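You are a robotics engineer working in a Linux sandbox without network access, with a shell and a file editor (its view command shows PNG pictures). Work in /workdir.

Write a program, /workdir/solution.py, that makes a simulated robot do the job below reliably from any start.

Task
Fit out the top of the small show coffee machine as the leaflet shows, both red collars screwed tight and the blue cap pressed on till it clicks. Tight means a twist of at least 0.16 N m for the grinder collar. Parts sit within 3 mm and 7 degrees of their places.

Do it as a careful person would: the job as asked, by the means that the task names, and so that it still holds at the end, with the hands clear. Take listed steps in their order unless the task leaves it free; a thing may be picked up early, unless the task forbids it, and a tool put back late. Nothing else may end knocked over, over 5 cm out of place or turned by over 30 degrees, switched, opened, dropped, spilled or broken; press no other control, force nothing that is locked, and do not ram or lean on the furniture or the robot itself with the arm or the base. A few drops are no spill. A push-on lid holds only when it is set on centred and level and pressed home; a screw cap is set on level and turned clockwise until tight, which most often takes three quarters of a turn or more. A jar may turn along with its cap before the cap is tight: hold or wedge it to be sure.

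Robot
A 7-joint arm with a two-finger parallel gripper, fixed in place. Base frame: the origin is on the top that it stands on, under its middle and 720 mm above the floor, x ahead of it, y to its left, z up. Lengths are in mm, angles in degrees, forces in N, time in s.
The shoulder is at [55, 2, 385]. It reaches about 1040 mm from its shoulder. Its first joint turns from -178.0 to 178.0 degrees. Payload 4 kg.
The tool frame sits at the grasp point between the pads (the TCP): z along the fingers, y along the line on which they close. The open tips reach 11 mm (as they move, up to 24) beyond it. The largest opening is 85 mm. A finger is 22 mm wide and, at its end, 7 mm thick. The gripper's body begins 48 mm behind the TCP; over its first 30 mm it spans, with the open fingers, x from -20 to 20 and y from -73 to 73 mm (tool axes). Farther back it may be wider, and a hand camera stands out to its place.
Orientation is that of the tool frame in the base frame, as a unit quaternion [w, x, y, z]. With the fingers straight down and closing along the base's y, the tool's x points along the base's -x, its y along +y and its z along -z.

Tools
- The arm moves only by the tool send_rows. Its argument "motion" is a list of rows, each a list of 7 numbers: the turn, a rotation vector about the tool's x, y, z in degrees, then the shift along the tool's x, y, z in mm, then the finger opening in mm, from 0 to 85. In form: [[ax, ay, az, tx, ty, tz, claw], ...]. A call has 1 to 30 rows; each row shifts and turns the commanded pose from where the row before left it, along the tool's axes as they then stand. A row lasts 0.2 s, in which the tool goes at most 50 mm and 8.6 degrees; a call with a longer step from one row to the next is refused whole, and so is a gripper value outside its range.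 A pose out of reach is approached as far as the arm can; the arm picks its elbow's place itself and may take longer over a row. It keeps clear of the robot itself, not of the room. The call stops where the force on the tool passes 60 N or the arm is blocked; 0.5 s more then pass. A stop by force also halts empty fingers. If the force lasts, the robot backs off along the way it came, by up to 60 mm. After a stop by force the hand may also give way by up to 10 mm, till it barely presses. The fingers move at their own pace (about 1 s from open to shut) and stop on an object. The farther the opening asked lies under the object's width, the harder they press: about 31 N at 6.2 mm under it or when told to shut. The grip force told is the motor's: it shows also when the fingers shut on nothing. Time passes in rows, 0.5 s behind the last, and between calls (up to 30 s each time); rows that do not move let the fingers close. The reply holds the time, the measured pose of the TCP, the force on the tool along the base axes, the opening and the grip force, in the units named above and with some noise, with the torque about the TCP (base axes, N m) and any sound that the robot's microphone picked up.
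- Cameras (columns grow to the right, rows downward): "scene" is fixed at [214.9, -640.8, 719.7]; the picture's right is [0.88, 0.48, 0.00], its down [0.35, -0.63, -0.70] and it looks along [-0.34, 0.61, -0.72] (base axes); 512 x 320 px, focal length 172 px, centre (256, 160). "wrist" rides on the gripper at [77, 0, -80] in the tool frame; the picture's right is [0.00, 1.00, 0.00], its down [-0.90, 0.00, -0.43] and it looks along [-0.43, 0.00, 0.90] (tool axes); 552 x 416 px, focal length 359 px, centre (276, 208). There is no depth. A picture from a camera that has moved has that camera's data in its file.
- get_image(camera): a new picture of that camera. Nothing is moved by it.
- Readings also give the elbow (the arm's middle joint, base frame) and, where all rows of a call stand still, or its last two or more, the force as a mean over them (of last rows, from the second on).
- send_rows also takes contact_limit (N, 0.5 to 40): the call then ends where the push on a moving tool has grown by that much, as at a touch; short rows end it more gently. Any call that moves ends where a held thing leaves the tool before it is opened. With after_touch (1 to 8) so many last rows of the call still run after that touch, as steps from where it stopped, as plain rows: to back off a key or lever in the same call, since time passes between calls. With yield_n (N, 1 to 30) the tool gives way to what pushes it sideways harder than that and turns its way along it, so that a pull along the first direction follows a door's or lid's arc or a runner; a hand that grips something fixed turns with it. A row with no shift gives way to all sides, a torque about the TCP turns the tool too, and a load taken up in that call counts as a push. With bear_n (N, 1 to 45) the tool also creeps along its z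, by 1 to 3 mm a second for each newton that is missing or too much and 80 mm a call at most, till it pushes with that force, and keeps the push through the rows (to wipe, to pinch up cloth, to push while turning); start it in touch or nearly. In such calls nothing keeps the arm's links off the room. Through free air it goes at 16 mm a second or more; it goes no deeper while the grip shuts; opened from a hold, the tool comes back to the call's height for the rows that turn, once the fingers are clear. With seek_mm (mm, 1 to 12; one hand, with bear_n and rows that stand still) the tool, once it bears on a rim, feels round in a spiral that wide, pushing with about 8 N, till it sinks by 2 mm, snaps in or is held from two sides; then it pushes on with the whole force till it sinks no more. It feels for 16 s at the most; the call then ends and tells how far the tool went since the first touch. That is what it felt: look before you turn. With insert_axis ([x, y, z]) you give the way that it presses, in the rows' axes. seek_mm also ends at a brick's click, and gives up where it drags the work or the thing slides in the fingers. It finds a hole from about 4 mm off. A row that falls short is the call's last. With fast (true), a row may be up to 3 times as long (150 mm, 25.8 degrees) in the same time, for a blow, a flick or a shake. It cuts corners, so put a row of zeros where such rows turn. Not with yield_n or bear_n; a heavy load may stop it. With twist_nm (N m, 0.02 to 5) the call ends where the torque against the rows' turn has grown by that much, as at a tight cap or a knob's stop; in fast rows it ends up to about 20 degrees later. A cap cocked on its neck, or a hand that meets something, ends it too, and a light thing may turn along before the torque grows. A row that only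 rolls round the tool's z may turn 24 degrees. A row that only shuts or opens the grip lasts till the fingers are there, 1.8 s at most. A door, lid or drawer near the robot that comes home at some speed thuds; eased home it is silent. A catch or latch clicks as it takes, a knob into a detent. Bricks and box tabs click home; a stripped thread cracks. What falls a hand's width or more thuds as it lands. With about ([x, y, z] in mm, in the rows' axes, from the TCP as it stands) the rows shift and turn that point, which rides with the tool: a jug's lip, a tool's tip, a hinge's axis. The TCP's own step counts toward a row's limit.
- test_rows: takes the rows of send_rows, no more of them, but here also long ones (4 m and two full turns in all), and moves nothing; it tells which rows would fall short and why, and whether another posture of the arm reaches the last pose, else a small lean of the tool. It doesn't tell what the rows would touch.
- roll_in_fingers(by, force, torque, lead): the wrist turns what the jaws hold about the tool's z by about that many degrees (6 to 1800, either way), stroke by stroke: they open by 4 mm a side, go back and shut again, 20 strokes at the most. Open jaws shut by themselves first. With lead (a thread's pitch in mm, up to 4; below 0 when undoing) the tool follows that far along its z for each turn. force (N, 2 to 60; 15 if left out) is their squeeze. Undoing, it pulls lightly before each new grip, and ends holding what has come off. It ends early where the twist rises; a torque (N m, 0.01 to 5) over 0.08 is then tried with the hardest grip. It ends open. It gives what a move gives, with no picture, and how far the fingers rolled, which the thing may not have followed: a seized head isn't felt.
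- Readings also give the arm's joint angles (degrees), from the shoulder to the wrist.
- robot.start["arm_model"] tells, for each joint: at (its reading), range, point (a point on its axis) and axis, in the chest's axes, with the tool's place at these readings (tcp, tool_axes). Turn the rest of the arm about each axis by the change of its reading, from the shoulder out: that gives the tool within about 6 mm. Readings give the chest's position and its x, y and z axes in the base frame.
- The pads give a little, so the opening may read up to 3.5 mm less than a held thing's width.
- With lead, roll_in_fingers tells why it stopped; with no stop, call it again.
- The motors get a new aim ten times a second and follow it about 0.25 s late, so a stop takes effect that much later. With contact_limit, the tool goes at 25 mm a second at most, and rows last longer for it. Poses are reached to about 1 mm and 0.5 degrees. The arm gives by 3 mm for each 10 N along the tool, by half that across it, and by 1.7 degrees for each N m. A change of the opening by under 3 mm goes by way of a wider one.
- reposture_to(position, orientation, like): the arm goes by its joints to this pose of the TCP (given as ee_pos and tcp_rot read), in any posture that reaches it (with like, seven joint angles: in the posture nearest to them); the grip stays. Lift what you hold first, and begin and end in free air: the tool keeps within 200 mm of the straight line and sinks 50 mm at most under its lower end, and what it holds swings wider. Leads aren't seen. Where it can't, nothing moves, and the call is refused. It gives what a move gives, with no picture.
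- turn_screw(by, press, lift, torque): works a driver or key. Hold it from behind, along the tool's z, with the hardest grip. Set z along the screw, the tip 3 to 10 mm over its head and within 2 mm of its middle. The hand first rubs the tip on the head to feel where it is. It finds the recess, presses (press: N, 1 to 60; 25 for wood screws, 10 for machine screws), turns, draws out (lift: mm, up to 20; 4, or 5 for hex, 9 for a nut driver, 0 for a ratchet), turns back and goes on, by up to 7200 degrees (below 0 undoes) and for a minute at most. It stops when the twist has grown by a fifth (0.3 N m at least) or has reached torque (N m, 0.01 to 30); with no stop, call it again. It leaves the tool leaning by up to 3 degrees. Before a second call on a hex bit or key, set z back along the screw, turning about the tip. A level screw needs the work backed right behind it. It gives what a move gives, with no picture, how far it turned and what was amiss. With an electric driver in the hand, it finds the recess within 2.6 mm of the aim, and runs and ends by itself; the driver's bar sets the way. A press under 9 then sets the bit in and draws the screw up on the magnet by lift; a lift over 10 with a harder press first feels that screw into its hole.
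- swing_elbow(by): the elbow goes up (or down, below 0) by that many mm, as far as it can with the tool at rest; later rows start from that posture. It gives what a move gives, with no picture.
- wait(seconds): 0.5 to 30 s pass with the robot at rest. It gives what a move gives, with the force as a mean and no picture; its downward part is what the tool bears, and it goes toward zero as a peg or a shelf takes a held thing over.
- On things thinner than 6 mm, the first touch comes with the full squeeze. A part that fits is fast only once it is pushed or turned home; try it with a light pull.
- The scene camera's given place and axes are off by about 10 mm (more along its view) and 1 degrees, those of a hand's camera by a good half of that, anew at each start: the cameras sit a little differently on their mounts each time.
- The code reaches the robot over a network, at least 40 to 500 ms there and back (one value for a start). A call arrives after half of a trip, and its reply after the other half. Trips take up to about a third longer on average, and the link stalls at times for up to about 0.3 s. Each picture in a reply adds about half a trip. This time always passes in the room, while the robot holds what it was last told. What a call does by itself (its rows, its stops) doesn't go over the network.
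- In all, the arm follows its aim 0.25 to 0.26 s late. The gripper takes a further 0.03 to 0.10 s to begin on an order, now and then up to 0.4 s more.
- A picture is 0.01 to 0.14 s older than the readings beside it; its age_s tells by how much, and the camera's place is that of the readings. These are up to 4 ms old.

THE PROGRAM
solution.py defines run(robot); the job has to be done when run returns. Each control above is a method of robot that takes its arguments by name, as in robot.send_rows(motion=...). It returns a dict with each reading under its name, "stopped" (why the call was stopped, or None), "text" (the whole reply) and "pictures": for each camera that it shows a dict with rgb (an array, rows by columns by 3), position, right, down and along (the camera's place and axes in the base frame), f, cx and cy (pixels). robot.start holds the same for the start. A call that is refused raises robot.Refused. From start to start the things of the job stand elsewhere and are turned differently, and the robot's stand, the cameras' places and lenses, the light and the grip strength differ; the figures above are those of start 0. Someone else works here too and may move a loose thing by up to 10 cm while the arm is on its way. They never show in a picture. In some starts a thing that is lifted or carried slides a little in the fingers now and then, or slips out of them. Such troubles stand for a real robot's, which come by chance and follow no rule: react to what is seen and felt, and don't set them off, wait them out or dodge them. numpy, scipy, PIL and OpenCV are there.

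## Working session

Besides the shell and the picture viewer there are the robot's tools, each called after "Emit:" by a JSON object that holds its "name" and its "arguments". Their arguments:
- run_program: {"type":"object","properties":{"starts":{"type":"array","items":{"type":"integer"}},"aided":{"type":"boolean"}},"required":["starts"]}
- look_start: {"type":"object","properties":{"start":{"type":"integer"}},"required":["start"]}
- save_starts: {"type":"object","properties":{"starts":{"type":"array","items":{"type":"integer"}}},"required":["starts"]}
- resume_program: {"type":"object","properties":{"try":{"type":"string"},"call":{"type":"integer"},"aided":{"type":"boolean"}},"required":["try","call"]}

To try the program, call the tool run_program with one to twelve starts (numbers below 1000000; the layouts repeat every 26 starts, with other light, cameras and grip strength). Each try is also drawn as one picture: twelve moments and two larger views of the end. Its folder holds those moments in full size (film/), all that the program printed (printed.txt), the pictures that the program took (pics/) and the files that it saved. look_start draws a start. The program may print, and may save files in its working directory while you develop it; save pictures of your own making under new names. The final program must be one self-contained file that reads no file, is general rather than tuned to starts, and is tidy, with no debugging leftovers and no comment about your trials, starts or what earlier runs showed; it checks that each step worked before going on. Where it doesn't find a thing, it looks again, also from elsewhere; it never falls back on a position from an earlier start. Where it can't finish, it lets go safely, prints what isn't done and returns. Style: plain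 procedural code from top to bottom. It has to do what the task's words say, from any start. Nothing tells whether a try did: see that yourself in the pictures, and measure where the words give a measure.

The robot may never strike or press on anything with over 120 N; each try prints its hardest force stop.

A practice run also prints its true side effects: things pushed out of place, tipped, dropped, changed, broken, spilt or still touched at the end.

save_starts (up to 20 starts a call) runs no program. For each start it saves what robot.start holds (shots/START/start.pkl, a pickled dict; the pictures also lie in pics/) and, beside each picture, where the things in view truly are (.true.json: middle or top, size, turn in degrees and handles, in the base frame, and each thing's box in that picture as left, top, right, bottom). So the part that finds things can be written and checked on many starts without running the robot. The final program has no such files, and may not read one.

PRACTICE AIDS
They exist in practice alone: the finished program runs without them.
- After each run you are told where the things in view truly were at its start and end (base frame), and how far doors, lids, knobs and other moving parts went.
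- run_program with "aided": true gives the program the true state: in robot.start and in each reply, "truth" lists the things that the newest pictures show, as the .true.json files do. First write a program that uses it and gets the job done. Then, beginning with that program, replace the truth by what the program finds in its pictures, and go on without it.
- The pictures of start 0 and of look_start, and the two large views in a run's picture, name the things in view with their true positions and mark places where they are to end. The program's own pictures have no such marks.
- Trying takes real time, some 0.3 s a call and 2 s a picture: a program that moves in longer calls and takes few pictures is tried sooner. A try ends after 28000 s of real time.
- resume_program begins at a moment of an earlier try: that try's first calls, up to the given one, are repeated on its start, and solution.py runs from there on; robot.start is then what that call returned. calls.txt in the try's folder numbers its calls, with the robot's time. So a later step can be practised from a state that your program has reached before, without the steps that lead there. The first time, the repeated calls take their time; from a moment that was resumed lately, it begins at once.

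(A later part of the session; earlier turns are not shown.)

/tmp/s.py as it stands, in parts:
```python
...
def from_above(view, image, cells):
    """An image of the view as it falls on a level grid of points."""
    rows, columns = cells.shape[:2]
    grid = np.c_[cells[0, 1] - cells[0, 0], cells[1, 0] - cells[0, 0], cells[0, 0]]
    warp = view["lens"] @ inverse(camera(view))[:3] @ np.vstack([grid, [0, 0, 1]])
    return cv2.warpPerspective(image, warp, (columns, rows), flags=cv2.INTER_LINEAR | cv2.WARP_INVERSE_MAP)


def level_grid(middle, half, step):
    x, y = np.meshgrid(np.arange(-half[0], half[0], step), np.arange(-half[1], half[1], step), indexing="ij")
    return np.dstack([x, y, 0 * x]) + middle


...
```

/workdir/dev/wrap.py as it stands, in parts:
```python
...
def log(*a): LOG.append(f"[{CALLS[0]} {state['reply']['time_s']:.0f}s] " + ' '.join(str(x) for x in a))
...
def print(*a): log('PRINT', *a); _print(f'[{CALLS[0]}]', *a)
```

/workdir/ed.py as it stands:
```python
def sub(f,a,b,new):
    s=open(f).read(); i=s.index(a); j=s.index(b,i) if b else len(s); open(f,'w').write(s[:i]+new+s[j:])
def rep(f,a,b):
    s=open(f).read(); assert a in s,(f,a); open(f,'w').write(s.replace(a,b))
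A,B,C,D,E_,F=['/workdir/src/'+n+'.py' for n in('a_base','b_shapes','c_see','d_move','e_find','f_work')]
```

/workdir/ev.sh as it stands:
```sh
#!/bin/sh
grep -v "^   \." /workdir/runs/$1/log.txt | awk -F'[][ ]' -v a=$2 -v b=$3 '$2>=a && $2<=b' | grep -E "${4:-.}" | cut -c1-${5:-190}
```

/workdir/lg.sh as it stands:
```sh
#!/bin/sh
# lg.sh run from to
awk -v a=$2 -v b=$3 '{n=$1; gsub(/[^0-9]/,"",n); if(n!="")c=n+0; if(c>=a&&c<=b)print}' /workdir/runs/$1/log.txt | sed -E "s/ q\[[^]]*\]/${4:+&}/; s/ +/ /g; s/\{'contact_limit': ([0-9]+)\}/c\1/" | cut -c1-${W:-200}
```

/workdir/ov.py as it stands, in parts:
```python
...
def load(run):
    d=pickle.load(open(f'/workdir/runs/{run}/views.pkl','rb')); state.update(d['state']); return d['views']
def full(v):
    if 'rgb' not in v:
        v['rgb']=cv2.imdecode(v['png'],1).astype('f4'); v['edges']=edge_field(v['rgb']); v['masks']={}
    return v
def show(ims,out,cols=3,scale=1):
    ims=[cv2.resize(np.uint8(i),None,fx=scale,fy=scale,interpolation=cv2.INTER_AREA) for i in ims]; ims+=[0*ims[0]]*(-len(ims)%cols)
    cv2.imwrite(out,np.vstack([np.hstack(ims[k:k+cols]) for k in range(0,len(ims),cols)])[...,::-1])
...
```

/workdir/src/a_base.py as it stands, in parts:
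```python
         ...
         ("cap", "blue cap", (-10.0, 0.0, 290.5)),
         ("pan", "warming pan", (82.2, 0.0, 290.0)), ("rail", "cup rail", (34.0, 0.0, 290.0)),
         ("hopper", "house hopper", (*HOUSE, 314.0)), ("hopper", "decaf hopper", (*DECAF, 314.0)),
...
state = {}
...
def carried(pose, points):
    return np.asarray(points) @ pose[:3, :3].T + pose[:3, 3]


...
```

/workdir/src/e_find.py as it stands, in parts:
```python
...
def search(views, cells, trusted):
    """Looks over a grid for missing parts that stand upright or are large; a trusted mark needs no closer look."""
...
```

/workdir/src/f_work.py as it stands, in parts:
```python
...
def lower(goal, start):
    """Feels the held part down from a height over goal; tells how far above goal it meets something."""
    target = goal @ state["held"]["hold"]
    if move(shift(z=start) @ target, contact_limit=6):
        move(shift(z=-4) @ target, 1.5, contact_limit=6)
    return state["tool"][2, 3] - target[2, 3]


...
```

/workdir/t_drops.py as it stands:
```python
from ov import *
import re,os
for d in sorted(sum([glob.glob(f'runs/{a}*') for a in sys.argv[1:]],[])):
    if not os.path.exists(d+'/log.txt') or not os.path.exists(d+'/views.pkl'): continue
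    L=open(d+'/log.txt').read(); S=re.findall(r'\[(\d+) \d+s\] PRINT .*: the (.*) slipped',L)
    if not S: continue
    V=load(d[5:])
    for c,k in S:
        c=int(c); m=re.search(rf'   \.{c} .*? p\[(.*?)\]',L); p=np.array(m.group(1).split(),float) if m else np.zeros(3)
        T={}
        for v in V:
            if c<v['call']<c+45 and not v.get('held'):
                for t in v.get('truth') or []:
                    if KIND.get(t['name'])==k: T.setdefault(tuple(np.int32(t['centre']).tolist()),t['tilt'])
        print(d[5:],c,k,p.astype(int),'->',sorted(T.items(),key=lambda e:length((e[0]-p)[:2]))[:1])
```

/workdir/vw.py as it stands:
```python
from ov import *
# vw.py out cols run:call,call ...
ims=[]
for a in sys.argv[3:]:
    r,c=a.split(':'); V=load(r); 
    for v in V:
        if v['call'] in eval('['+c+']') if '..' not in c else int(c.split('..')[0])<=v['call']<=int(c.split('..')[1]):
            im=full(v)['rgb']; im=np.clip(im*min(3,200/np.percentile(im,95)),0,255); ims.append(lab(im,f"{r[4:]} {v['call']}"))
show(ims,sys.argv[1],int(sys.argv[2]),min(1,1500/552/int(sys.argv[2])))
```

Emit:
{"name": "run_program", "arguments": {"starts": [180,156,167,168,173,174,177,159,163,164,165,181], "aided": true}}

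```text
start 180: the program ran to its end; ended at 1165 s after 470 calls; force stops 0; side effects: none; picture: runs/037_start180/film.png
truly, at the start (base frame, mm): cup warming pan middle [472.0, -109.0, 10.0], turned 84.0 degrees; ring burr middle [450.0, -285.0, 12.0], turned 14.0 degrees; empty bean hopper middle [296.0, -136.0, 43.0], turned 88.0 degrees; finger guard middle [347.0, -25.0, 28.0], turned -28.0 degrees; house lid middle [252.0, -437.0, 15.0], turned 65.0 degrees; tablet chute cap middle [373.0, -278.0, 10.0], turned -91.0 degrees; grinder collar middle [250.0, -305.0, 16.0], turned 59.0 degrees
truly, at the end (base frame, mm): cup warming pan middle [411.0, 150.0, 300.0], turned -90.0 degrees; cup rail middle [361.0, 150.0, 319.0], turned -90.0 degrees; empty bean hopper middle [237.0, 78.0, 357.0], turned 139.0 degrees; finger guard middle [238.0, 79.0, 360.0], turned 82.0 degrees; house lid middle [236.0, 78.0, 408.0], turned 155.0 degrees; empty bean hopper middle [237.0, 222.0, 357.0], turned -18.0 degrees; decaf lid middle [236.0, 221.0, 408.0], turned -180.0 degrees; tablet chute cap middle [317.0, 150.0, 300.0], turned -11.0 degrees; grinder collar middle [237.0, 78.0, 312.0], turned 138.0 degrees
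[470] All parts are fitted.

start 156: the program ran to its end; ended at 1076 s after 470 calls; force stops 0; side effects: none; picture: runs/037_start156/film.png
truly, at the start (base frame, mm): cup warming pan middle [479.0, -293.0, 10.0], turned 97.0 degrees; cup rail middle [480.0, 398.0, 29.0], turned 89.0 degrees; ring burr middle [383.0, -156.0, 12.0], turned 101.0 degrees; empty bean hopper middle [252.0, -196.0, 43.0], turned 77.0 degrees; finger guard middle [249.0, -319.0, 28.0], turned -158.0 degrees; house lid middle [300.0, -492.0, 15.0], turned -81.0 degrees; empty bean hopper middle [181.0, 410.0, 43.0], turned 159.0 degrees; finger guard middle [316.0, 381.0, 28.0], turned 139.0 degrees; decaf lid middle [322.0, 636.0, 15.0], turned -93.0 degrees; tablet chute cap middle [431.0, -456.0, 10.0], turned 115.0 degrees; grinder collar middle [344.0, -318.0, 16.0], turned 100.0 degrees
truly, at the end (base frame, mm): cup warming pan middle [409.0, 50.0, 300.0], turned -90.0 degrees; cup rail middle [361.0, 50.0, 319.0], turned 90.0 degrees; empty bean hopper middle [238.0, -22.0, 357.0], turned 129.0 degrees; finger guard middle [238.0, -21.0, 360.0], turned -95.0 degrees; house lid middle [237.0, -22.0, 408.0], turned -21.0 degrees; empty bean hopper middle [238.0, 122.0, 357.0], turned 119.0 degrees; finger guard middle [237.0, 122.0, 360.0], turned 118.0 degrees; decaf lid middle [238.0, 122.0, 408.0], turned -33.0 degrees; tablet chute cap middle [317.0, 50.0, 300.0], turned -176.0 degrees; grinder collar middle [237.0, -22.0, 312.0], turned 140.0 degrees; grinder collar middle [237.0, 122.0, 312.0], turned 100.0 degrees
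[341] house guard: the guard is no longer where it was
[470] All parts are fitted.

start 167: the program ran to its end; ended at 1090 s after 487 calls; force stops 0; side effects: none; picture: runs/037_start167/film.png
truly, at the start (base frame, mm): cup warming pan middle [477.0, -259.0, 10.0], turned 81.0 degrees; cup rail middle [487.0, 385.0, 29.0], turned 92.0 degrees; ring burr middle [512.0, 88.0, 12.0], turned -133.0 degrees; finger guard middle [320.0, -170.0, 28.0], turned -74.0 degrees; house lid middle [426.0, -461.0, 15.0], turned -87.0 degrees; ring burr middle [547.0, 297.0, 12.0], turned 16.0 degrees; empty bean hopper middle [95.0, 300.0, 43.0], turned 99.0 degrees; finger guard middle [384.0, 524.0, 28.0], turned 78.0 degrees; decaf lid middle [187.0, 533.0, 15.0], turned -169.0 degrees; grinder collar middle [371.0, -324.0, 16.0], turned 91.0 degrees; grinder collar middle [266.0, 349.0, 16.0], turned -90.0 degrees
truly, at the end (base frame, mm): cup warming pan middle [411.0, 49.0, 300.0], turned -90.0 degrees; cup rail middle [361.0, 50.0, 319.0], turned 90.0 degrees; empty bean hopper middle [237.0, -22.0, 357.0], turned -126.0 degrees; finger guard middle [237.0, -22.0, 360.0], turned 55.0 degrees; house lid middle [237.0, -22.0, 408.0], turned 78.0 degrees; empty bean hopper middle [237.0, 122.0, 357.0], turned 50.0 degrees; finger guard middle [237.0, 123.0, 360.0], turned -72.0 degrees; decaf lid middle [237.0, 122.0, 408.0], turned 150.0 degrees; tablet chute cap middle [317.0, 50.0, 300.0], turned 101.0 degrees; grinder collar middle [237.0, -22.0, 312.0], turned 122.0 degrees; grinder collar middle [237.0, 122.0, 312.0], turned -110.0 degrees
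[75] house burr: the burr is no longer where it was
[487] All parts are fitted.

start 168: the program ran to its end; ended at 1066 s after 445 calls; force stops 0; side effects: none; picture: runs/037_start168/film.png
truly, at the start (base frame, mm): cup warming pan middle [460.0, -221.0, 10.0], turned 95.0 degrees; cup rail middle [468.0, 531.0, 29.0], turned -81.0 degrees; empty bean hopper middle [231.0, -293.0, 43.0], turned 87.0 degrees; finger guard middle [474.0, -450.0, 28.0], turned -57.0 degrees; house lid middle [250.0, -481.0, 15.0], turned -161.0 degrees; ring burr middle [291.0, 478.0, 12.0], turned 20.0 degrees; empty bean hopper middle [244.0, 348.0, 43.0], turned -68.0 degrees; finger guard middle [308.0, 650.0, 28.0], turned 176.0 degrees; decaf lid middle [102.0, 521.0, 15.0], turned -70.0 degrees; grinder collar middle [171.0, -104.0, 16.0], turned 64.0 degrees; grinder collar middle [380.0, 389.0, 16.0], turned -116.0 degrees
truly, at the end (base frame, mm): cup warming pan middle [410.0, 101.0, 300.0], turned -90.0 degrees; cup rail middle [361.0, 100.0, 319.0], turned -90.0 degrees; empty bean hopper middle [237.0, 29.0, 357.0], turned 176.0 degrees; finger guard middle [237.0, 28.0, 360.0], turned -17.0 degrees; house lid middle [236.0, 28.0, 408.0], turned -71.0 degrees; empty bean hopper middle [237.0, 172.0, 357.0], turned -77.0 degrees; finger guard middle [237.0, 172.0, 360.0], turned 165.0 degrees; decaf lid middle [236.0, 173.0, 408.0], turned -110.0 degrees; tablet chute cap middle [317.0, 100.0, 300.0], turned -63.0 degrees; grinder collar middle [237.0, 28.0, 312.0], turned 135.0 degrees; grinder collar middle [237.0, 172.0, 312.0], turned -117.0 degrees
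[445] All parts are fitted.

start 173: the program ran to its end; ended at 1232 s after 555 calls; force stops 0; side effects: none; picture: runs/037_start173/film.png
truly, at the start (base frame, mm): cup warming pan middle [484.0, -280.0, 10.0], turned 86.0 degrees; cup rail middle [469.0, 543.0, 29.0], turned 97.0 degrees; ring burr middle [372.0, -139.0, 12.0], turned 80.0 degrees; empty bean hopper middle [266.0, -249.0, 43.0], turned -4.0 degrees; finger guard middle [358.0, -513.0, 28.0], turned -160.0 degrees; house lid middle [299.0, -398.0, 15.0], turned 0.0 degrees; decaf lid middle [259.0, 619.0, 15.0], turned 87.0 degrees; tablet chute cap middle [516.0, -437.0, 10.0], turned 165.0 degrees; grinder collar middle [384.0, -239.0, 16.0], turned 163.0 degrees
truly, at the end (base frame, mm): cup warming pan middle [410.0, 50.0, 300.0], turned -90.0 degrees; cup rail middle [361.0, 50.0, 319.0], turned 90.0 degrees; empty bean hopper middle [237.0, -23.0, 357.0], turned 0.0 degrees; finger guard middle [237.0, -23.0, 360.0], turned -94.0 degrees; house lid middle [237.0, -23.0, 408.0], turned 91.0 degrees; empty bean hopper middle [238.0, 122.0, 357.0], turned 21.0 degrees; finger guard middle [237.0, 123.0, 360.0], turned 25.0 degrees; decaf lid middle [237.0, 122.0, 408.0], turned 78.0 degrees; tablet chute cap middle [317.0, 50.0, 300.0], turned -139.0 degrees; grinder collar middle [237.0, -22.0, 312.0], turned 167.0 degrees; grinder collar middle [237.0, 122.0, 312.0], turned 48.0 degrees
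[227] warming pan: the pan slipped out of the fingers
[312] house hopper: the hopper slipped out of the fingers
[377] decaf hopper: the hopper slipped out of the fingers
[462] decaf guard: the guard slipped out of the fingers
[555] All parts are fitted.

start 174: the program ran to its end; ended at 1197 s after 540 calls; force stops 0; side effects: none; picture: runs/037_start174/film.png
truly, at the start (base frame, mm): cup warming pan middle [429.0, -365.0, 10.0], turned 65.0 degrees; cup rail middle [495.0, 256.0, 29.0], turned 85.0 degrees; ring burr middle [221.0, -449.0, 12.0], turned 166.0 degrees; empty bean hopper middle [251.0, -288.0, 43.0], turned -125.0 degrees; finger guard middle [218.0, -577.0, 28.0], turned -140.0 degrees; house lid middle [332.0, -579.0, 15.0], turned -174.0 degrees; ring burr middle [385.0, 294.0, 12.0], turned 116.0 degrees; finger guard middle [401.0, 387.0, 28.0], turned -64.0 degrees; decaf lid middle [125.0, 383.0, 15.0], turned 93.0 degrees; tablet chute cap middle [481.0, -623.0, 10.0], turned 175.0 degrees; grinder collar middle [297.0, -430.0, 16.0], turned 99.0 degrees; grinder collar middle [409.0, 170.0, 16.0], turned 49.0 degrees
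truly, at the end (base frame, mm): cup warming pan middle [410.0, -49.0, 300.0], turned 90.0 degrees; cup rail middle [361.0, -50.0, 319.0], turned -90.0 degrees; empty bean hopper middle [236.0, -122.0, 357.0], turned -55.0 degrees; finger guard middle [236.0, -122.0, 360.0], turned -99.0 degrees; house lid middle [235.0, -122.0, 408.0], turned -14.0 degrees; empty bean hopper middle [237.0, 22.0, 357.0], turned 123.0 degrees; finger guard middle [238.0, 21.0, 360.0], turned 146.0 degrees; decaf lid middle [238.0, 22.0, 408.0], turned 23.0 degrees; tablet chute cap middle [317.0, -50.0, 300.0], turned -135.0 degrees; grinder collar middle [237.0, -122.0, 312.0], turned 130.0 degrees; grinder collar middle [237.0, 22.0, 312.0], turned 19.0 degrees
[288] warming pan: the pan did not go into its seat
[540] All parts are fitted.

start 177: the program ran to its end; ended at 1075 s after 497 calls; force stops 0; side effects: none; picture: runs/037_start177/film.png
truly, at the start (base frame, mm): cup rail middle [485.0, 410.0, 29.0], turned -100.0 degrees; ring burr middle [66.0, 308.0, 12.0], turned 83.0 degrees; empty bean hopper middle [355.0, 288.0, 43.0], turned 67.0 degrees; finger guard middle [279.0, 469.0, 28.0], turned -171.0 degrees; decaf lid middle [104.0, 469.0, 15.0], turned 160.0 degrees; grinder collar middle [479.0, -468.0, 16.0], turned 98.0 degrees; grinder collar middle [399.0, 424.0, 16.0], turned -167.0 degrees
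truly, at the end (base frame, mm): cup warming pan middle [409.0, 51.0, 300.0], turned -90.0 degrees; cup rail middle [361.0, 51.0, 319.0], turned -90.0 degrees; empty bean hopper middle [238.0, -23.0, 357.0], turned 25.0 degrees; finger guard middle [238.0, -23.0, 360.0], turned -40.0 degrees; house lid middle [237.0, -23.0, 408.0], turned 15.0 degrees; empty bean hopper middle [238.0, 122.0, 357.0], turned 64.0 degrees; decaf lid middle [237.0, 122.0, 408.0], turned 110.0 degrees; tablet chute cap middle [317.0, 50.0, 300.0], turned 140.0 degrees; grinder collar middle [237.0, -22.0, 312.0], turned 147.0 degrees; grinder collar middle [237.0, 122.0, 312.0], turned -157.0 degrees
[317] house hopper: the hopper is no longer where it was
[497] All parts are fitted.

start 159: the program ran to its end; ended at 1252 s after 499 calls; force stops 0; side effects: none; picture: runs/037_start159/film.png
truly, at the start (base frame, mm): cup warming pan middle [479.0, -277.0, 10.0], turned 87.0 degrees; cup rail middle [438.0, 517.0, 29.0], turned 119.0 degrees; ring burr middle [145.0, -130.0, 12.0], turned 175.0 degrees; empty bean hopper middle [259.0, -328.0, 43.0], turned -3.0 degrees; finger guard middle [385.0, -240.0, 28.0], turned -18.0 degrees; house lid middle [271.0, -585.0, 15.0], turned -101.0 degrees; decaf lid middle [150.0, 518.0, 15.0], turned -95.0 degrees; tablet chute cap middle [303.0, -433.0, 10.0], turned -128.0 degrees; grinder collar middle [443.0, -485.0, 16.0], turned -16.0 degrees
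truly, at the end (base frame, mm): cup warming pan middle [409.0, -1.0, 300.0], turned -90.0 degrees; cup rail middle [360.0, 0.0, 319.0], turned 90.0 degrees; empty bean hopper middle [238.0, -72.0, 357.0], turned 47.0 degrees; finger guard middle [238.0, -71.0, 360.0], turned -18.0 degrees; house lid middle [237.0, -72.0, 408.0], turned -131.0 degrees; empty bean hopper middle [238.0, 72.0, 357.0], turned -153.0 degrees; finger guard middle [238.0, 71.0, 360.0], turned 124.0 degrees; decaf lid middle [237.0, 71.0, 408.0], turned -145.0 degrees; tablet chute cap middle [317.0, 0.0, 300.0], turned -58.0 degrees; grinder collar middle [237.0, -72.0, 312.0], turned 25.0 degrees; grinder collar middle [237.0, 72.0, 312.0], turned 49.0 degrees
[499] All parts are fitted.

start 163: the program ran to its end; ended at 1274 s after 540 calls; force stops 0; side effects: none; picture: runs/037_start163/film.png
truly, at the start (base frame, mm): cup warming pan middle [478.0, -202.0, 10.0], turned -77.0 degrees; cup rail middle [469.0, 328.0, 29.0], turned -99.0 degrees; ring burr middle [373.0, -413.0, 12.0], turned -160.0 degrees; empty bean hopper middle [273.0, -253.0, 43.0], turned 78.0 degrees; house lid middle [258.0, -439.0, 15.0], turned -18.0 degrees; ring burr middle [380.0, 279.0, 12.0], turned -8.0 degrees; empty bean hopper middle [150.0, 316.0, 43.0], turned 80.0 degrees; finger guard middle [337.0, 485.0, 28.0], turned -114.0 degrees; decaf lid middle [106.0, 560.0, 15.0], turned -15.0 degrees; grinder collar middle [500.0, -449.0, 16.0], turned 64.0 degrees; grinder collar middle [359.0, 391.0, 16.0], turned 4.0 degrees
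truly, at the end (base frame, mm): cup warming pan middle [410.0, 51.0, 300.0], turned 90.0 degrees; cup rail middle [361.0, 50.0, 319.0], turned -90.0 degrees; empty bean hopper middle [236.0, -22.0, 357.0], turned 144.0 degrees; finger guard middle [236.0, -22.0, 360.0], turned 47.0 degrees; house lid middle [236.0, -21.0, 408.0], turned 42.0 degrees; empty bean hopper middle [238.0, 122.0, 357.0], turned 40.0 degrees; finger guard middle [237.0, 122.0, 360.0], turned -114.0 degrees; decaf lid middle [237.0, 122.0, 408.0], turned -54.0 degrees; tablet chute cap middle [317.0, 50.0, 300.0], turned -17.0 degrees; grinder collar middle [237.0, -22.0, 312.0], turned 105.0 degrees; grinder collar middle [237.0, 122.0, 312.0], turned -15.0 degrees
[72] house burr: the burr slipped out of the fingers
[253] warming pan: the pan slipped out of the fingers
[497] decaf lid: the orange lid slipped out of the fingers
[540] All parts are fitted.

start 164: the program ran to its end; ended at 1148 s after 498 calls; force stops 0; side effects: none; picture: runs/037_start164/film.png
truly, at the start (base frame, mm): cup warming pan middle [487.0, -252.0, 10.0], turned 95.0 degrees; cup rail middle [513.0, 370.0, 29.0], turned 86.0 degrees; ring burr middle [362.0, -140.0, 12.0], turned -103.0 degrees; empty bean hopper middle [266.0, -256.0, 43.0], turned 89.0 degrees; finger guard middle [385.0, -219.0, 28.0], turned 169.0 degrees; house lid middle [305.0, -546.0, 15.0], turned 149.0 degrees; ring burr middle [391.0, 262.0, 12.0], turned -17.0 degrees; empty bean hopper middle [187.0, 296.0, 43.0], turned 94.0 degrees; finger guard middle [450.0, 562.0, 28.0], turned 45.0 degrees; decaf lid middle [235.0, 533.0, 15.0], turned 25.0 degrees; tablet chute cap middle [503.0, -409.0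, 10.0], turned 4.0 degrees; grinder collar middle [259.0, -391.0, 16.0], turned -132.0 degrees; grinder collar middle [338.0, 340.0, 16.0], turned -73.0 degrees
truly, at the end (base frame, mm): cup warming pan middle [410.0, 51.0, 300.0], turned -90.0 degrees; cup rail middle [361.0, 50.0, 319.0], turned 90.0 degrees; empty bean hopper middle [237.0, -22.0, 357.0], turned 151.0 degrees; finger guard middle [238.0, -22.0, 360.0], turned -51.0 degrees; house lid middle [236.0, -21.0, 408.0], turned -151.0 degrees; empty bean hopper middle [237.0, 123.0, 357.0], turned 43.0 degrees; finger guard middle [237.0, 123.0, 360.0], turned 85.0 degrees; decaf lid middle [237.0, 122.0, 408.0], turned -5.0 degrees; tablet chute cap middle [317.0, 50.0, 300.0], turned 64.0 degrees; grinder collar middle [237.0, -22.0, 312.0], turned -73.0 degrees; grinder collar middle [237.0, 122.0, 312.0], turned -83.0 degrees
[309] house hopper: the hopper slipped out of the fingers
[498] All parts are fitted.

start 165: the program ran to its end; ended at 1099 s after 425 calls; force stops 0; side effects: none; picture: runs/037_start165/film.png
truly, at the start (base frame, mm): cup warming pan middle [431.0, -349.0, 10.0], turned 85.0 degrees; cup rail middle [514.0, 158.0, 29.0], turned -88.0 degrees; ring burr middle [366.0, -157.0, 12.0], turned -110.0 degrees; empty bean hopper middle [256.0, -251.0, 43.0], turned 84.0 degrees; finger guard middle [337.0, -557.0, 28.0], turned -23.0 degrees; house lid middle [267.0, -396.0, 15.0], turned 92.0 degrees; ring burr middle [424.0, 471.0, 12.0], turned 81.0 degrees; empty bean hopper middle [274.0, 261.0, 43.0], turned 13.0 degrees; tablet chute cap middle [256.0, -506.0, 10.0], turned -43.0 degrees; grinder collar middle [518.0, -94.0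, 16.0], turned -170.0 degrees; grinder collar middle [416.0, 286.0, 16.0], turned 165.0 degrees
truly, at the end (base frame, mm): cup warming pan middle [409.0, 51.0, 300.0], turned -90.0 degrees; cup rail middle [361.0, 50.0, 319.0], turned -90.0 degrees; empty bean hopper middle [237.0, -22.0, 357.0], turned 146.0 degrees; finger guard middle [237.0, -22.0, 360.0], turned 66.0 degrees; house lid middle [237.0, -21.0, 408.0], turned 152.0 degrees; empty bean hopper middle [236.0, 122.0, 357.0], turned 12.0 degrees; decaf lid middle [237.0, 123.0, 408.0], turned 40.0 degrees; tablet chute cap middle [317.0, 50.0, 300.0], turned 47.0 degrees; grinder collar middle [237.0, -22.0, 312.0], turned -160.0 degrees; grinder collar middle [237.0, 122.0, 312.0], turned 165.0 degrees
[425] All parts are fitted.

start 181: the program ran to its end; ended at 1858 s after 877 calls; force stops 0; side effects: top burr house on the floor; picture: runs/037_start181/film.png
truly, at the start (base frame, mm): cup warming pan middle [453.0, -227.0, 10.0], turned 93.0 degrees; cup rail middle [475.0, 400.0, 29.0], turned 90.0 degrees; ring burr middle [487.0, -399.0, 12.0], turned -5.0 degrees; empty bean hopper middle [313.0, -194.0, 43.0], turned 108.0 degrees; finger guard middle [406.0, -431.0, 28.0], turned 11.0 degrees; house lid middle [256.0, -503.0, 15.0], turned -17.0 degrees; ring burr middle [529.0, 391.0, 12.0], turned 163.0 degrees; empty bean hopper middle [368.0, 266.0, 43.0], turned -157.0 degrees; finger guard middle [325.0, 565.0, 28.0], turned -134.0 degrees; tablet chute cap middle [428.0, -518.0, 10.0], turned 17.0 degrees; grinder collar middle [250.0, -347.0, 16.0], turned -31.0 degrees; grinder collar middle [341.0, 423.0, 16.0], turned -2.0 degrees
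truly, at the end (base frame, mm): cup warming pan middle [453.0, -227.0, 10.0], turned 93.0 degrees; cup rail middle [475.0, 400.0, 29.0], turned 90.0 degrees; ring burr middle [-33.0, -1018.0, -700.0], turned -157.0 degrees; empty bean hopper middle [313.0, -194.0, 43.0], turned 108.0 degrees; finger guard middle [406.0, -431.0, 28.0], turned 11.0 degrees; house lid middle [256.0, -503.0, 15.0], turned -17.0 degrees; ring burr middle [238.0, -22.0, 302.0], turned 162.0 degrees; empty bean hopper middle [368.0, 266.0, 43.0], turned -157.0 degrees; decaf lid middle [155.0, 467.0, 15.0], turned 59.0 degrees; grinder collar middle [250.0, -347.0, 16.0], turned -31.0 degrees
[67] house burr: the burr slipped out of the fingers
[463] decaf burr: no loose burr was found
[611] decaf burr: no loose burr was found
[735] decaf burr: no loose burr was found
[876] decaf burr: no loose burr was found
[877] Not done: decaf burr, house collar, decaf collar, blue cap, warming pan, cup rail, house hopper, decaf hopper, house guard, decaf guard, house lid, decaf lid
```

```bash
cd /workdir && export OMP_NUM_THREADS=1 OPENBLAS_NUM_THREADS=1 && python3 t_drops.py 037; ./lg.sh 037_start181 62 69; ./ev.sh 037_start174 225 345 "hold|PRINT|place|plan|SITS" 200;  ./lg.sh 037_start174 240 262 | grep "seat\|lower" | cut -c1-150
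```

```text
037_start163 72 burr [ 366 -368  331] -> [((368, -404, 12), 0)]
037_start163 253 pan [ 478 -199   86] -> [((480, -204, 10), 0)]
037_start163 497 orange lid [286 448 424] -> [((247, 476, 15), 0)]
037_start164 309 hopper [ 302 -215  181] -> [((266, -256, 43), 0)]
037_start173 227 pan [ 472 -274  283] -> [((482, -278, 10), 0)]
037_start173 312 hopper [ 216 -278  172] -> [((182, -252, 39), 52)]
037_start173 377 hopper [206 278 181] -> [((170, 288, 43), 0)]
037_start173 462 guard [319 418 432] -> [((316, 426, 28), 0)]
037_start181 67 burr [ 438 -296  351] -> [((529, 391, 12), 0)]
[62 123s] place True 1.54 burr [ 487.4 -398.4 12. ] [('ring burr', [487.0, -399.0, 12.0], 0, -5.0)]
 .63 124s persist/fit/put_on/pick/move send1 c8 p[ 487.4 -398.7 60. ] F[ 0.9 -0.4 0.1] tz-0.01 w60.7 
 .64 126s persist/fit/put_on/pick/move send8 c8 p[ 486.3 -397.8 31.6] F[-0.4 -0.4 -0.2] tz-0.04 w60.7 
 .65 128s persist/fit/put_on/pick/set_fingers send1 p[ 486.1 -398.2 32.2] F[ 0.2 0. -0.3] tz0.04 w39.0 
 .66 130s persist/fit/put_on/pick/move send9 p[ 488.6 -398.8 121.4] F[ 0. 1. -1.2] tz0.0 w39.0 
 .67 134s fit/put_on/seat/bring_over/go_to/travel send10 p[ 438.9 -296.9 351.3] F[ 1.5 0.8 -0.1] tz0.02 w0.1 thud, thud stopped in row 10: the held thing left the tool; the commanded pose is now the m
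[67 130s] !! ['stopped in row 10: the held thing left the tool; the commanded pose is now the measured one']
[67 134s] PRINT house burr: the burr slipped out of the fingers
 .68 136s persist/back_off/move send4 c10 p[ 439.3 -297. 391.1] F[ 0.3 0.1 -0.1] tz-0.04 w0.1 
 .69 138s t_on/find/look_over/look_twice/look_at/travel send8 p[ 433.5 -279.1 376.7] F[ 0.3 -0.7 -0.4] tz-0.05 w84.9 
[229 624s] hold pan w 80.1 change [-0.3  0.  -0.6] tilt [0.4] err [-0.7 -1.5 -0.3] true tilt 0
[234 632s] hold pan w 80.1 change [-0. -0.  0.] tilt [0.7] err [-0.7 -1.4 -0.7] true tilt 1
[239 638s] hold pan w 80.1 change [0.  0.  0.3] tilt [0.1] err [-0.2 -1.4 -0.5] true tilt 0
[256 661s] hold pan w 80.1 change [ 0.1  0.  -0.5] tilt [0.6] err [-0.8 -1.5 -0.4] true tilt 0
[288 705s] hold pan w 80.1 change [ 0. -0.  0.] tilt [0.5] err [-0.8 -1.  -0.3] true tilt 0
[288 705s] PRINT warming pan: the pan did not go into its seat
[294 718s] hold pan w 80.1 change [ 0.1 -0.4  1.2] tilt [0.1] err [-0.6 -1.1  0.7] true tilt 0
[310 755s] place True 1.44 pan [ 222.9 -431.    10. ] [('cup warming pan', [224.0, -430.0, 10.0], 0, 20.0)]
[310 755s] plan pan ([0.13, 0.05, -0.99], 'lean', 7, 85, array([39.5, 20.8]))
[314 762s] place True 1.54 pan [ 222.6 -431.2   10. ] [('cup warming pan', [224.0, -430.0, 10.0], 0, 20.0)]
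[316 766s] place True 1.62 pan [ 222.5 -430.9   10. ] [('cup warming pan', [224.0, -430.0, 10.0], 0, 20.0)]
[319 770s] place True 1.64 pan [ 222.5 -430.9   10. ] [('cup warming pan', [224.0, -430.0, 10.0], 0, 20.0)]
[325 784s] hold pan w 79.9 change [-0.1 -0.5 -0.8] tilt [0.7] err [-0.2 -0.7 -0.7] true tilt 1
[332 796s] SITS pan True (array([ 0.8, -0.3,  1.8]), array([1. , 0.5, 0.6])) [(array([ 1.1,  1.5, -0. ]), 0)]
[337 805s] place True 2.03 rail [494.5 256.   29. ] [('cup rail', [495.0, 256.0, 29.0], 0, 85.0)]
[337 805s] plan rail ([0.0, -0.0, -1.0], 'lean', 0, 32, array([40., 35.]))
[341 812s] place True 2.08 rail [494.5 255.6  29. ] [('cup rail', [495.0, 256.0, 29.0], 0, 85.0)]
[343 815s] place True 2.06 rail [494.4 256.2  29. ] [('cup rail', [495.0, 256.0, 29.0], 0, 85.0)]
 .240 640s persist/fit/put_on/seat/lower/move send3 c6 p[410.3 -51.4 319.8] F[ 0.1 -0.9 -1.2] tz-0.03 w80.1 
 .241 643s persist/fit/put_on/seat/lower/move send12 c6 p[410.8 -49.9 309.5] F[ 0. -0.1 -0.4] tz0.03 w80.1 stopped in row 11: the force on the tool ch
 .242 644s persist/fit/put_on/seat/rise/move send1 p[410.1 -50.6 319. ] F[ 0.5 0.2 -1.4] tz0.0 w80.1 
 .243 645s persist/fit/put_on/seat/lower/move send1 c6 p[408.9 -49.4 319. ] F[ 0.4 -0.6 -1.4] tz0.02 w80.1 
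 .244 647s persist/fit/put_on/seat/lower/move send12 c6 p[409.4 -50.7 311.5] F[ 0.4 -0.1 -1.6] tz-0.02 w80.1 stopped in row 9: the force on the tool c
 .245 648s persist/fit/put_on/seat/rise/move send1 p[409.3 -49.5 318.9] F[-0.4 -0.5 -1.9] tz-0.03 w80.1 
 .246 649s persist/fit/put_on/seat/lower/move send1 c6 p[408.8 -49.9 319.7] F[ 0.2 0.5 -1.1] tz0.0 w80.1 
 .247 651s persist/fit/put_on/seat/lower/move send12 c6 p[408.1 -50.1 311.9] F[0. 0.3 0.9] tz0.02 w80.1 stopped in row 8: the force on the tool change
 .248 652s persist/fit/put_on/seat/rise/move send1 p[408.1 -50.1 319.3] F[-0.3 -0.2 -1.4] tz0.01 w80.1 
 .249 653s persist/fit/put_on/seat/lower/move send1 c6 p[407.7 -51.8 319.3] F[-0.5 0.5 -1.6] tz0.03 w80.1 
 .250 655s persist/fit/put_on/seat/lower/move send12 c6 p[408.4 -51.7 311.7] F[-0.3 -0.5 -0.1] tz-0.02 w80.1 stopped in row 10: the force on the tool 
 .251 656s persist/fit/put_on/seat/rise/move send1 p[407.7 -51.8 319. ] F[-0.5 0. -1.2] tz-0.01 w80.1 
 .252 657s persist/fit/put_on/seat/lower/move send1 c6 p[408.6 -52.5 318.4] F[-1.2 0. -1.8] tz-0.01 w80.1 
 .253 659s persist/fit/put_on/seat/lower/move send12 c6 p[409.2 -51.8 311.4] F[-0.2 0.4 -2.1] tz0.02 w80.1 stopped in row 9: the force on the tool cha
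 .254 660s persist/fit/put_on/seat/rise/move send1 p[409.2 -51.8 319.7] F[ 0.7 0.2 -1.4] tz0.0 w80.1 
 .255 661s persist/fit/put_on/seat/rise/move send3 p[409.4 -53. 340.2] F[ 0.3 0.8 -1. ] tz0.05 w80.1 
 .257 663s persist/fit/put_on/seat/lower/move send3 c6 p[412.2 -50.4 318.1] F[-0.5 0.7 -2. ] tz-0.01 w80.1 
 .258 666s persist/fit/put_on/seat/lower/move send11 c6 p[410.9 -50.3 311.1] F[ 0.5 -0.4 -1. ] tz0.03 w80.1 stopped in row 9: the force on the tool ch
 .259 666s persist/fit/put_on/seat/rise/move send1 p[411.7 -51.2 319.3] F[-0.2 -0.5 -2.2] tz0.01 w80.1 
 .260 667s persist/fit/put_on/seat/lower/move send1 c6 p[410.7 -50.3 319.4] F[ 0.2 -0.2 -1.7] tz-0.03 w80.1 
 .261 670s persist/fit/put_on/seat/lower/move send12 c6 p[410.6 -49.6 308.8] F[0.3 0.9 0.4] tz0.02 w80.1 stopped in row 11: the force on the tool chan
 .262 671s persist/fit/put_on/seat/rise/move send2 p[410.8 -50. 320.4] F[ 0.4 0.5 -1.6] tz-0.02 w80.1 
```

```bash
cd /workdir && export OMP_NUM_THREADS=1 OPENBLAS_NUM_THREADS=1; ./ev.sh 037_start174 205 229 "plan|place" 200; W=260 ./lg.sh 037_start174 229 238 | grep lower | cut -c1-240; W=260 ./lg.sh 037_start174 325 330 | cut -c1-220; for d in runs/037*; do echo $(grep -E "plan pan" $d/log.txt | grep -oE "'lean', [0-9]+" | tr '\n' ' ') $(grep -c "hold pan" $d/log.txt) $(grep "SITS pan" $d/log.txt | grep -oE "\[\(array.*"); done; python3 vw.py pics/a.png 2 037_start174:239,325,332
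```

```text
[214 597s] place True 1.41 pan [ 429.  -365.4   10. ] [('cup warming pan', [429.0, -365.0, 10.0], 0, 65.0)]
[214 597s] plan pan ([-0.0, 0.0, -1.0], 'lean', 0, 85, array([40., 35.]))
[218 603s] place True 1.54 pan [ 428.6 -365.3   10. ] [('cup warming pan', [429.0, -365.0, 10.0], 0, 65.0)]
[220 607s] place True 1.57 pan [ 428.6 -365.2   10. ] [('cup warming pan', [429.0, -365.0, 10.0], 0, 65.0)]
[223 611s] place True 1.6 pan [ 428.6 -365.2   10. ] [('cup warming pan', [429.0, -365.0, 10.0], 0, 65.0)]
 .230 627s persist/fit/put_on/seat/lower/move send5 c6 p[410.2 -50.2 319.4] F[ 0.3 0.6 -1.7] tz0.03 w80.1 
 .231 630s persist/fit/put_on/seat/lower/move send12 c6 p[410.6 -49.7 308.9] F[ 0.8 -0.2 0.7] tz-0.06 w80.1 stopped in row 11: the force on the tool changed by as much as was asked; the commanded pose now lies on the row's line, as far alon
 .235 634s persist/fit/put_on/seat/lower/move send3 c6 p[409.4 -51.6 320. ] F[-0.2 -0.1 -0.1] tz0.02 w80.1 
 .236 636s persist/fit/put_on/seat/lower/move send12 c6 p[408.5 -51.9 311.7] F[ 0.2 -0.2 -1.3] tz0.01 w80.1 stopped in row 9: the force on the tool changed by as much as was asked; the commanded pose now lies on the row's line, as far along
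[325 784s] hold pan w 79.9 change [-0.1 -0.5 -0.8] tilt [0.7] err [-0.2 -0.7 -0.7] true tilt 1
 .326 787s persist/fit/put_on/seat/lower/move send5 c6 p[410.1 -53.8 321.3] F[ 0.6 -0.7 -2. ] tz0.01 w79.9 
 .327 790s persist/fit/put_on/seat/lower/move send12 c6 p[410.2 -51.9 307.8] F[-0.4 -0.2 0.3] tz0.08 w79.9 stopped in row 12: the force on the tool changed by as much as was asked; the commanded pose now lies on the row'
 .328 791s persist/fit/put_on/release/set_fingers send1 p[410.2 -51.9 307.8] F[-0.3 0.4 -0.5] tz-0.03 w85.4 
 .329 793s persist/fit/put_on/release/move send4 p[410.4 -53.9 332. ] F[-0.8 -0.5 -0.3] tz-0.01 w85.4 
 .330 794s persist/fit/put_on/release/rise/move send6 p[409.7 -55.4 382.3] F[-0.2 -0.6 -0.5] tz0.01 w85.4 
'lean', 0 1 [(array([-0.5, 0. , -0. ]), 0)]
'lean', 7 2 [(array([-0. , -0.6, -0. ]), 0)]
'lean', 0 'lean', 0 2 [(array([ 1. , 0.5, -0. ]), 0)]
'lean', 0 4 [(array([ 0.8, 2. , -0. ]), 0)] [(array([ 0.8, 2. , -0. ]), 0)]
'lean', 0 1 [(array([-0.5, 0.4, -0. ]), 0)]
'lean', 0 3 [(array([ 1.7, -0.2, -0. ]), 0)]
'lean', 0 3 [(array([ 1.4, 1.6, -0. ]), 0)]
'lean', 0 'lean', 0 1 [(array([ 1.1, -0.2, -0. ]), 0)]
'lean', 0 'lean', 7 7 [(array([ 1.1, 1.5, -0. ]), 0)] [(array([ 1.1, 1.5, -0. ]), 0)]
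'lean', 0 3 [(array([-0.4, 1.8, -0. ]), 0)]
'lean', 0 3 [(array([ 1.9, 0.8, -0. ]), 0)]
0
```

View /workdir/pics/a.png

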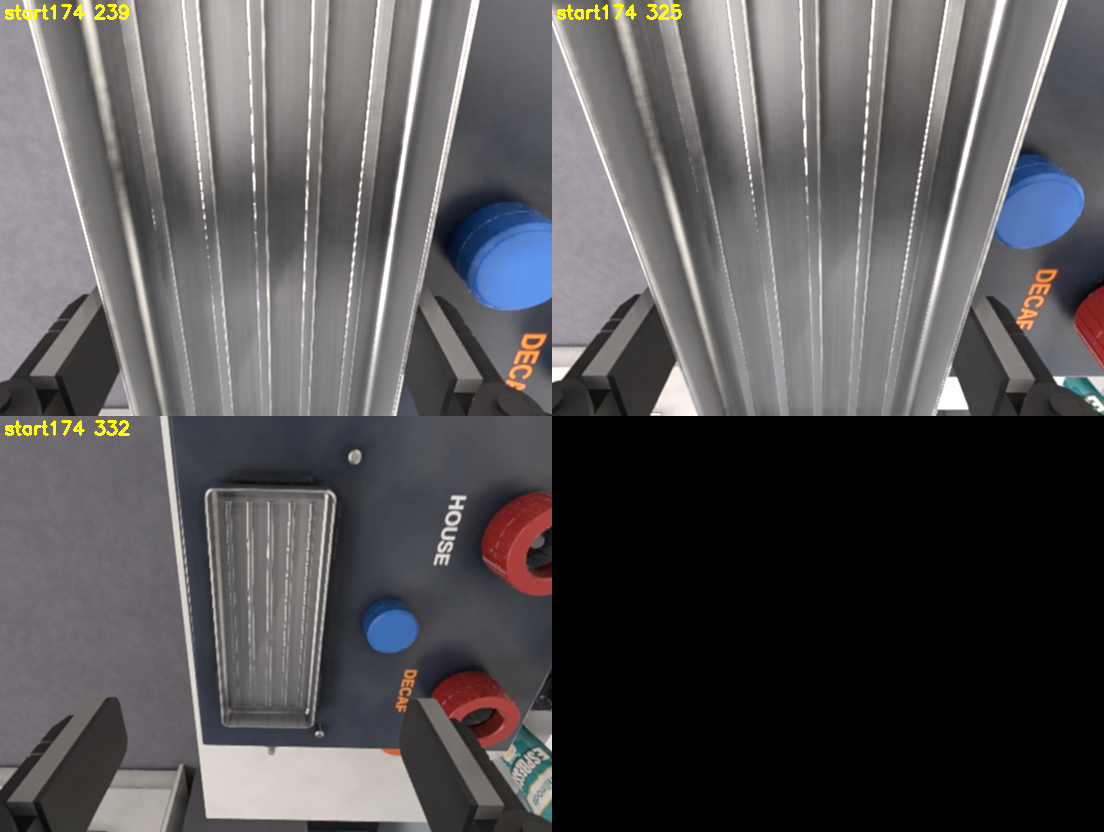

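```bash
cd /workdir && export OMP_NUM_THREADS=1 OPENBLAS_NUM_THREADS=1; cat > t_x.py <<'E'
from ov import *
import re
V=load('036_start132'); ims=[]
for v in V:
    if 'examine' in v['who'] and v['call']<32:
        im=from_above(full(v),v['rgb'],level_grid(carried(state['machine'],[82.2,0,295]),(65,130),.25))
        im=np.uint8(255*(im/255)**.6).copy(); cv2.rectangle(im,(520-400,260-160),(520+400,260+160),(0,255,0),1); ims.append(im)
show(ims,'pics/a.png',1)
for d in sorted(glob.glob('runs/037*')+glob.glob('runs/031*')):
    V=load(d[5:]); L=open(d+'/log.txt').read(); o=''
    for v in V:
        if v['held'] and v['held']['kind']=='pan' and 'seat' in v['who']:
            t=[t for t in v['truth'] if 'pan' in t['name']][0]; m=re.search(rf"   \.{v['call']+2} .*lower.*? p\[(.*?)\]",L)
            if m:
                p=np.array(m.group(1).split(),float); c=t['centre']+p-v['tool'][:3,3]-[410,round(state['machine'][1,3]/50)*50,300]; o+=f" {c.round(1)}{abs(t['yaw']):.0f}/{t['tilt']}"
    print(d[-3:],o)
E
python3 t_x.py
```

```text
117  [0.5 0.1 0.4]90/1
128  [-0.3 -1.   5.9]90/0 [-0.1 -0.8 -0.1]90/0
129  [-1.6 -0.1  6.2]90/0 [-0.4  0.   0. ]90/0
131  [-0.3 -0.2 -0. ]90/1
132 
136  [ 0.2 -0.8  3. ]90/0 [ 0.3 -0.1 -0.6]90/1
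137  [ 0.  -0.5  0. ]90/0
139  [-1.2 -2.3  5.7]90/0 [-1.4 -2.5  6.3]90/0 [-0.7 -0.5  0.1]90/0
140  [-0.9 -1.1  5.8]90/0 [ 0.2  0.4 -0.2]90/0
144  [-0.1  0.4 -0.1]90/0
145  [-0.9  2.9  2.5]90/0 [-0.3  2.   2.9]90/1 [0.8 1.3 3.1]90/1
146  [-1.  -0.9 -0. ]89/0
156  [0.  0.5 0.1]90/0
159  [ 1.5 -1.5  6.1]90/0 [-0.9 -1.6 -0.1]90/0
163  [-0.8  1.   6.4]90/0 [ 0.6  0.3 -0.3]90/0
164  [-0.2 -1.6  2.9]90/0 [-1.8 -2.8  5.8]90/1 [-0.1 -2.8  2.7]90/0 [ 2.5 -1.5  6.2]90/1
165  [-0.2  1.4  0.6]90/1
167  [-0.3  0.3  4.5]90/0 [-0.9 -0.7  5.5]90/0 [ 0.3 -1.1  0.1]90/1
168  [ 0.3 -1.7  3. ]90/0 [-1.1 -1.3  5.7]90/1 [-0.5 -1.4  3.3]90/0
173  [-0.2 -0.1  0.3]90/0
174  [1.  2.3 2.8]91/0 [-1.1  0.1  6.1]90/1 [0.7 2.  3.9]90/0 [1.5 1.7 4.9]90/0 [ 0.2 -0.1 -0. ]90/1
177  [-1.3 -2.2  6.2]90/1 [-0.9 -1.6  3.1]90/0 [ 0.7 -2.2  5.7]90/1
180  [-1.  -0.8  5.4]90/0 [-2.1 -0.5  5.8]90/0 [ 0.3 -0.1 -0.4]90/0
181 
```

View /workdir/pics/a.png

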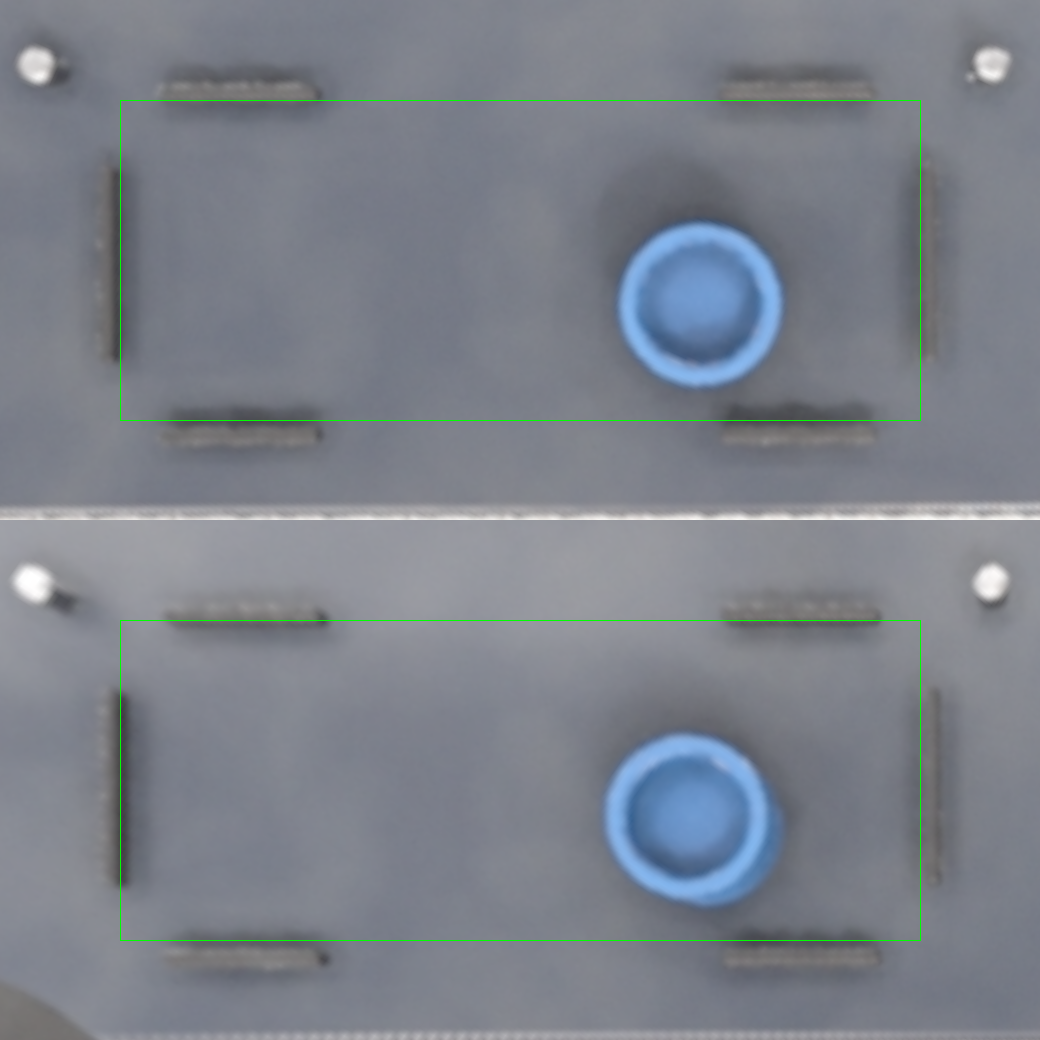

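```bash
cd /workdir && export OMP_NUM_THREADS=1 OPENBLAS_NUM_THREADS=1; python3 - <<'E'
from ed import *
rep(A,'(82.2, 0.0, 290.0)','(83.0, 0.0, 290.0)')
E
cat > t_tries.py <<'E'
import re,glob,sys,numpy as np
np.set_printoptions(precision=2,suppress=True)
T={};O={};M=[];H={}
for d in sorted(sum([glob.glob(f'runs/{a}*') for a in sys.argv[1:]],[])):
    n=0
    for l in open(d+'/log.txt'):
        if 'seat/lower' in l and 'stopped' in l: n+=1
        m=re.search(r'\] machine \[(.*?)\]',l)
        if m: p=np.array(m.group(1).split(),float); M.append([p[0]-327,p[1]-round(p[1]/50)*50])
        m=re.search(r'\] hold (.*) w .* err \[(.*?)\] true tilt [01]$',l)
        if m: H.setdefault(m.group(1),[]).append(np.array(m.group(2).split(),float))
        m=re.search(r'SITS (.*?) (True|False).*\[\(array\(\[(.*?)\]',l)
        if m and n: T.setdefault(m.group(1),[]).append(n); O.setdefault(m.group(1),[]).append(np.array(m.group(3).split(','),float)); n=0
print('machine',np.mean(M,0),np.std(M,0))
for k in T: print(k,np.bincount(T[k]),np.mean(O[k],0),np.abs(O[k]).max(0),'hold err',np.mean(H[k],0),np.std(H[k],0))
E
python3 t_tries.py 031 037; grep -h "!!" runs/037*/log.txt | grep -v "left the tool" | cut -c1-150; grep -c "REFUSED" runs/037*/log.txt | grep -v ":0"
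```

```text
machine [-0.14 -0.14] [0.3  0.34]
burr [ 0 37  7  0  1  1] [0.02 0.09 0.  ] [1.2 1.5 0. ] hold err [-0.17  0.15 -0.01] [0.56 0.41 0.45]
collar [ 0 41  3  1  0  0  0  0  0  0  0  0  0  0  0  0  0  0  1] [0.16 0.11 6.  ] [1.1 0.9 6. ] hold err [-0.25  0.   -0.24] [0.51 0.4  0.65]
cap [ 0 16  6] [0.14 0.17 1.  ] [0.9 0.7 1. ] hold err [-0.33  0.   -0.39] [0.51 0.37 0.59]
pan [ 0 10  4  3  2  0  0  1  0  0  1  0  0  0  0  0  0  0  1] [0.67 0.29 0.  ] [1.9 2.  0. ] hold err [-0.13  0.05 -0.39] [0.47 0.84 0.38]
rail [ 0 16  0  2  0  3] [0.16 0.33 0.  ] [1.3 1.7 0. ] hold err [ 0.1  -0.27 -0.13] [0.52 0.79 1.95]
hopper [ 0 30  6  1] [0.3  0.26 0.  ] [1.6 1.9 0. ] hold err [-0.25 -0.04 -0.43] [0.54 0.49 0.69]
guard [ 0 33  3] [0.47 0.11 0.  ] [2.1 1.9 0. ] hold err [-0.22 -0.05 -0.64] [0.46 0.35 0.58]
black lid [ 0 20] [-0.07  0.04  0.  ] [1.6 1.3 0. ] hold err [ 0.04 -0.   -0.03] [0.38 0.43 0.33]
orange lid [ 0 20] [0.09 0.04 0.  ] [1.3 2.  0. ] hold err [0.12 0.22 0.32] [0.44 0.44 0.38]
```

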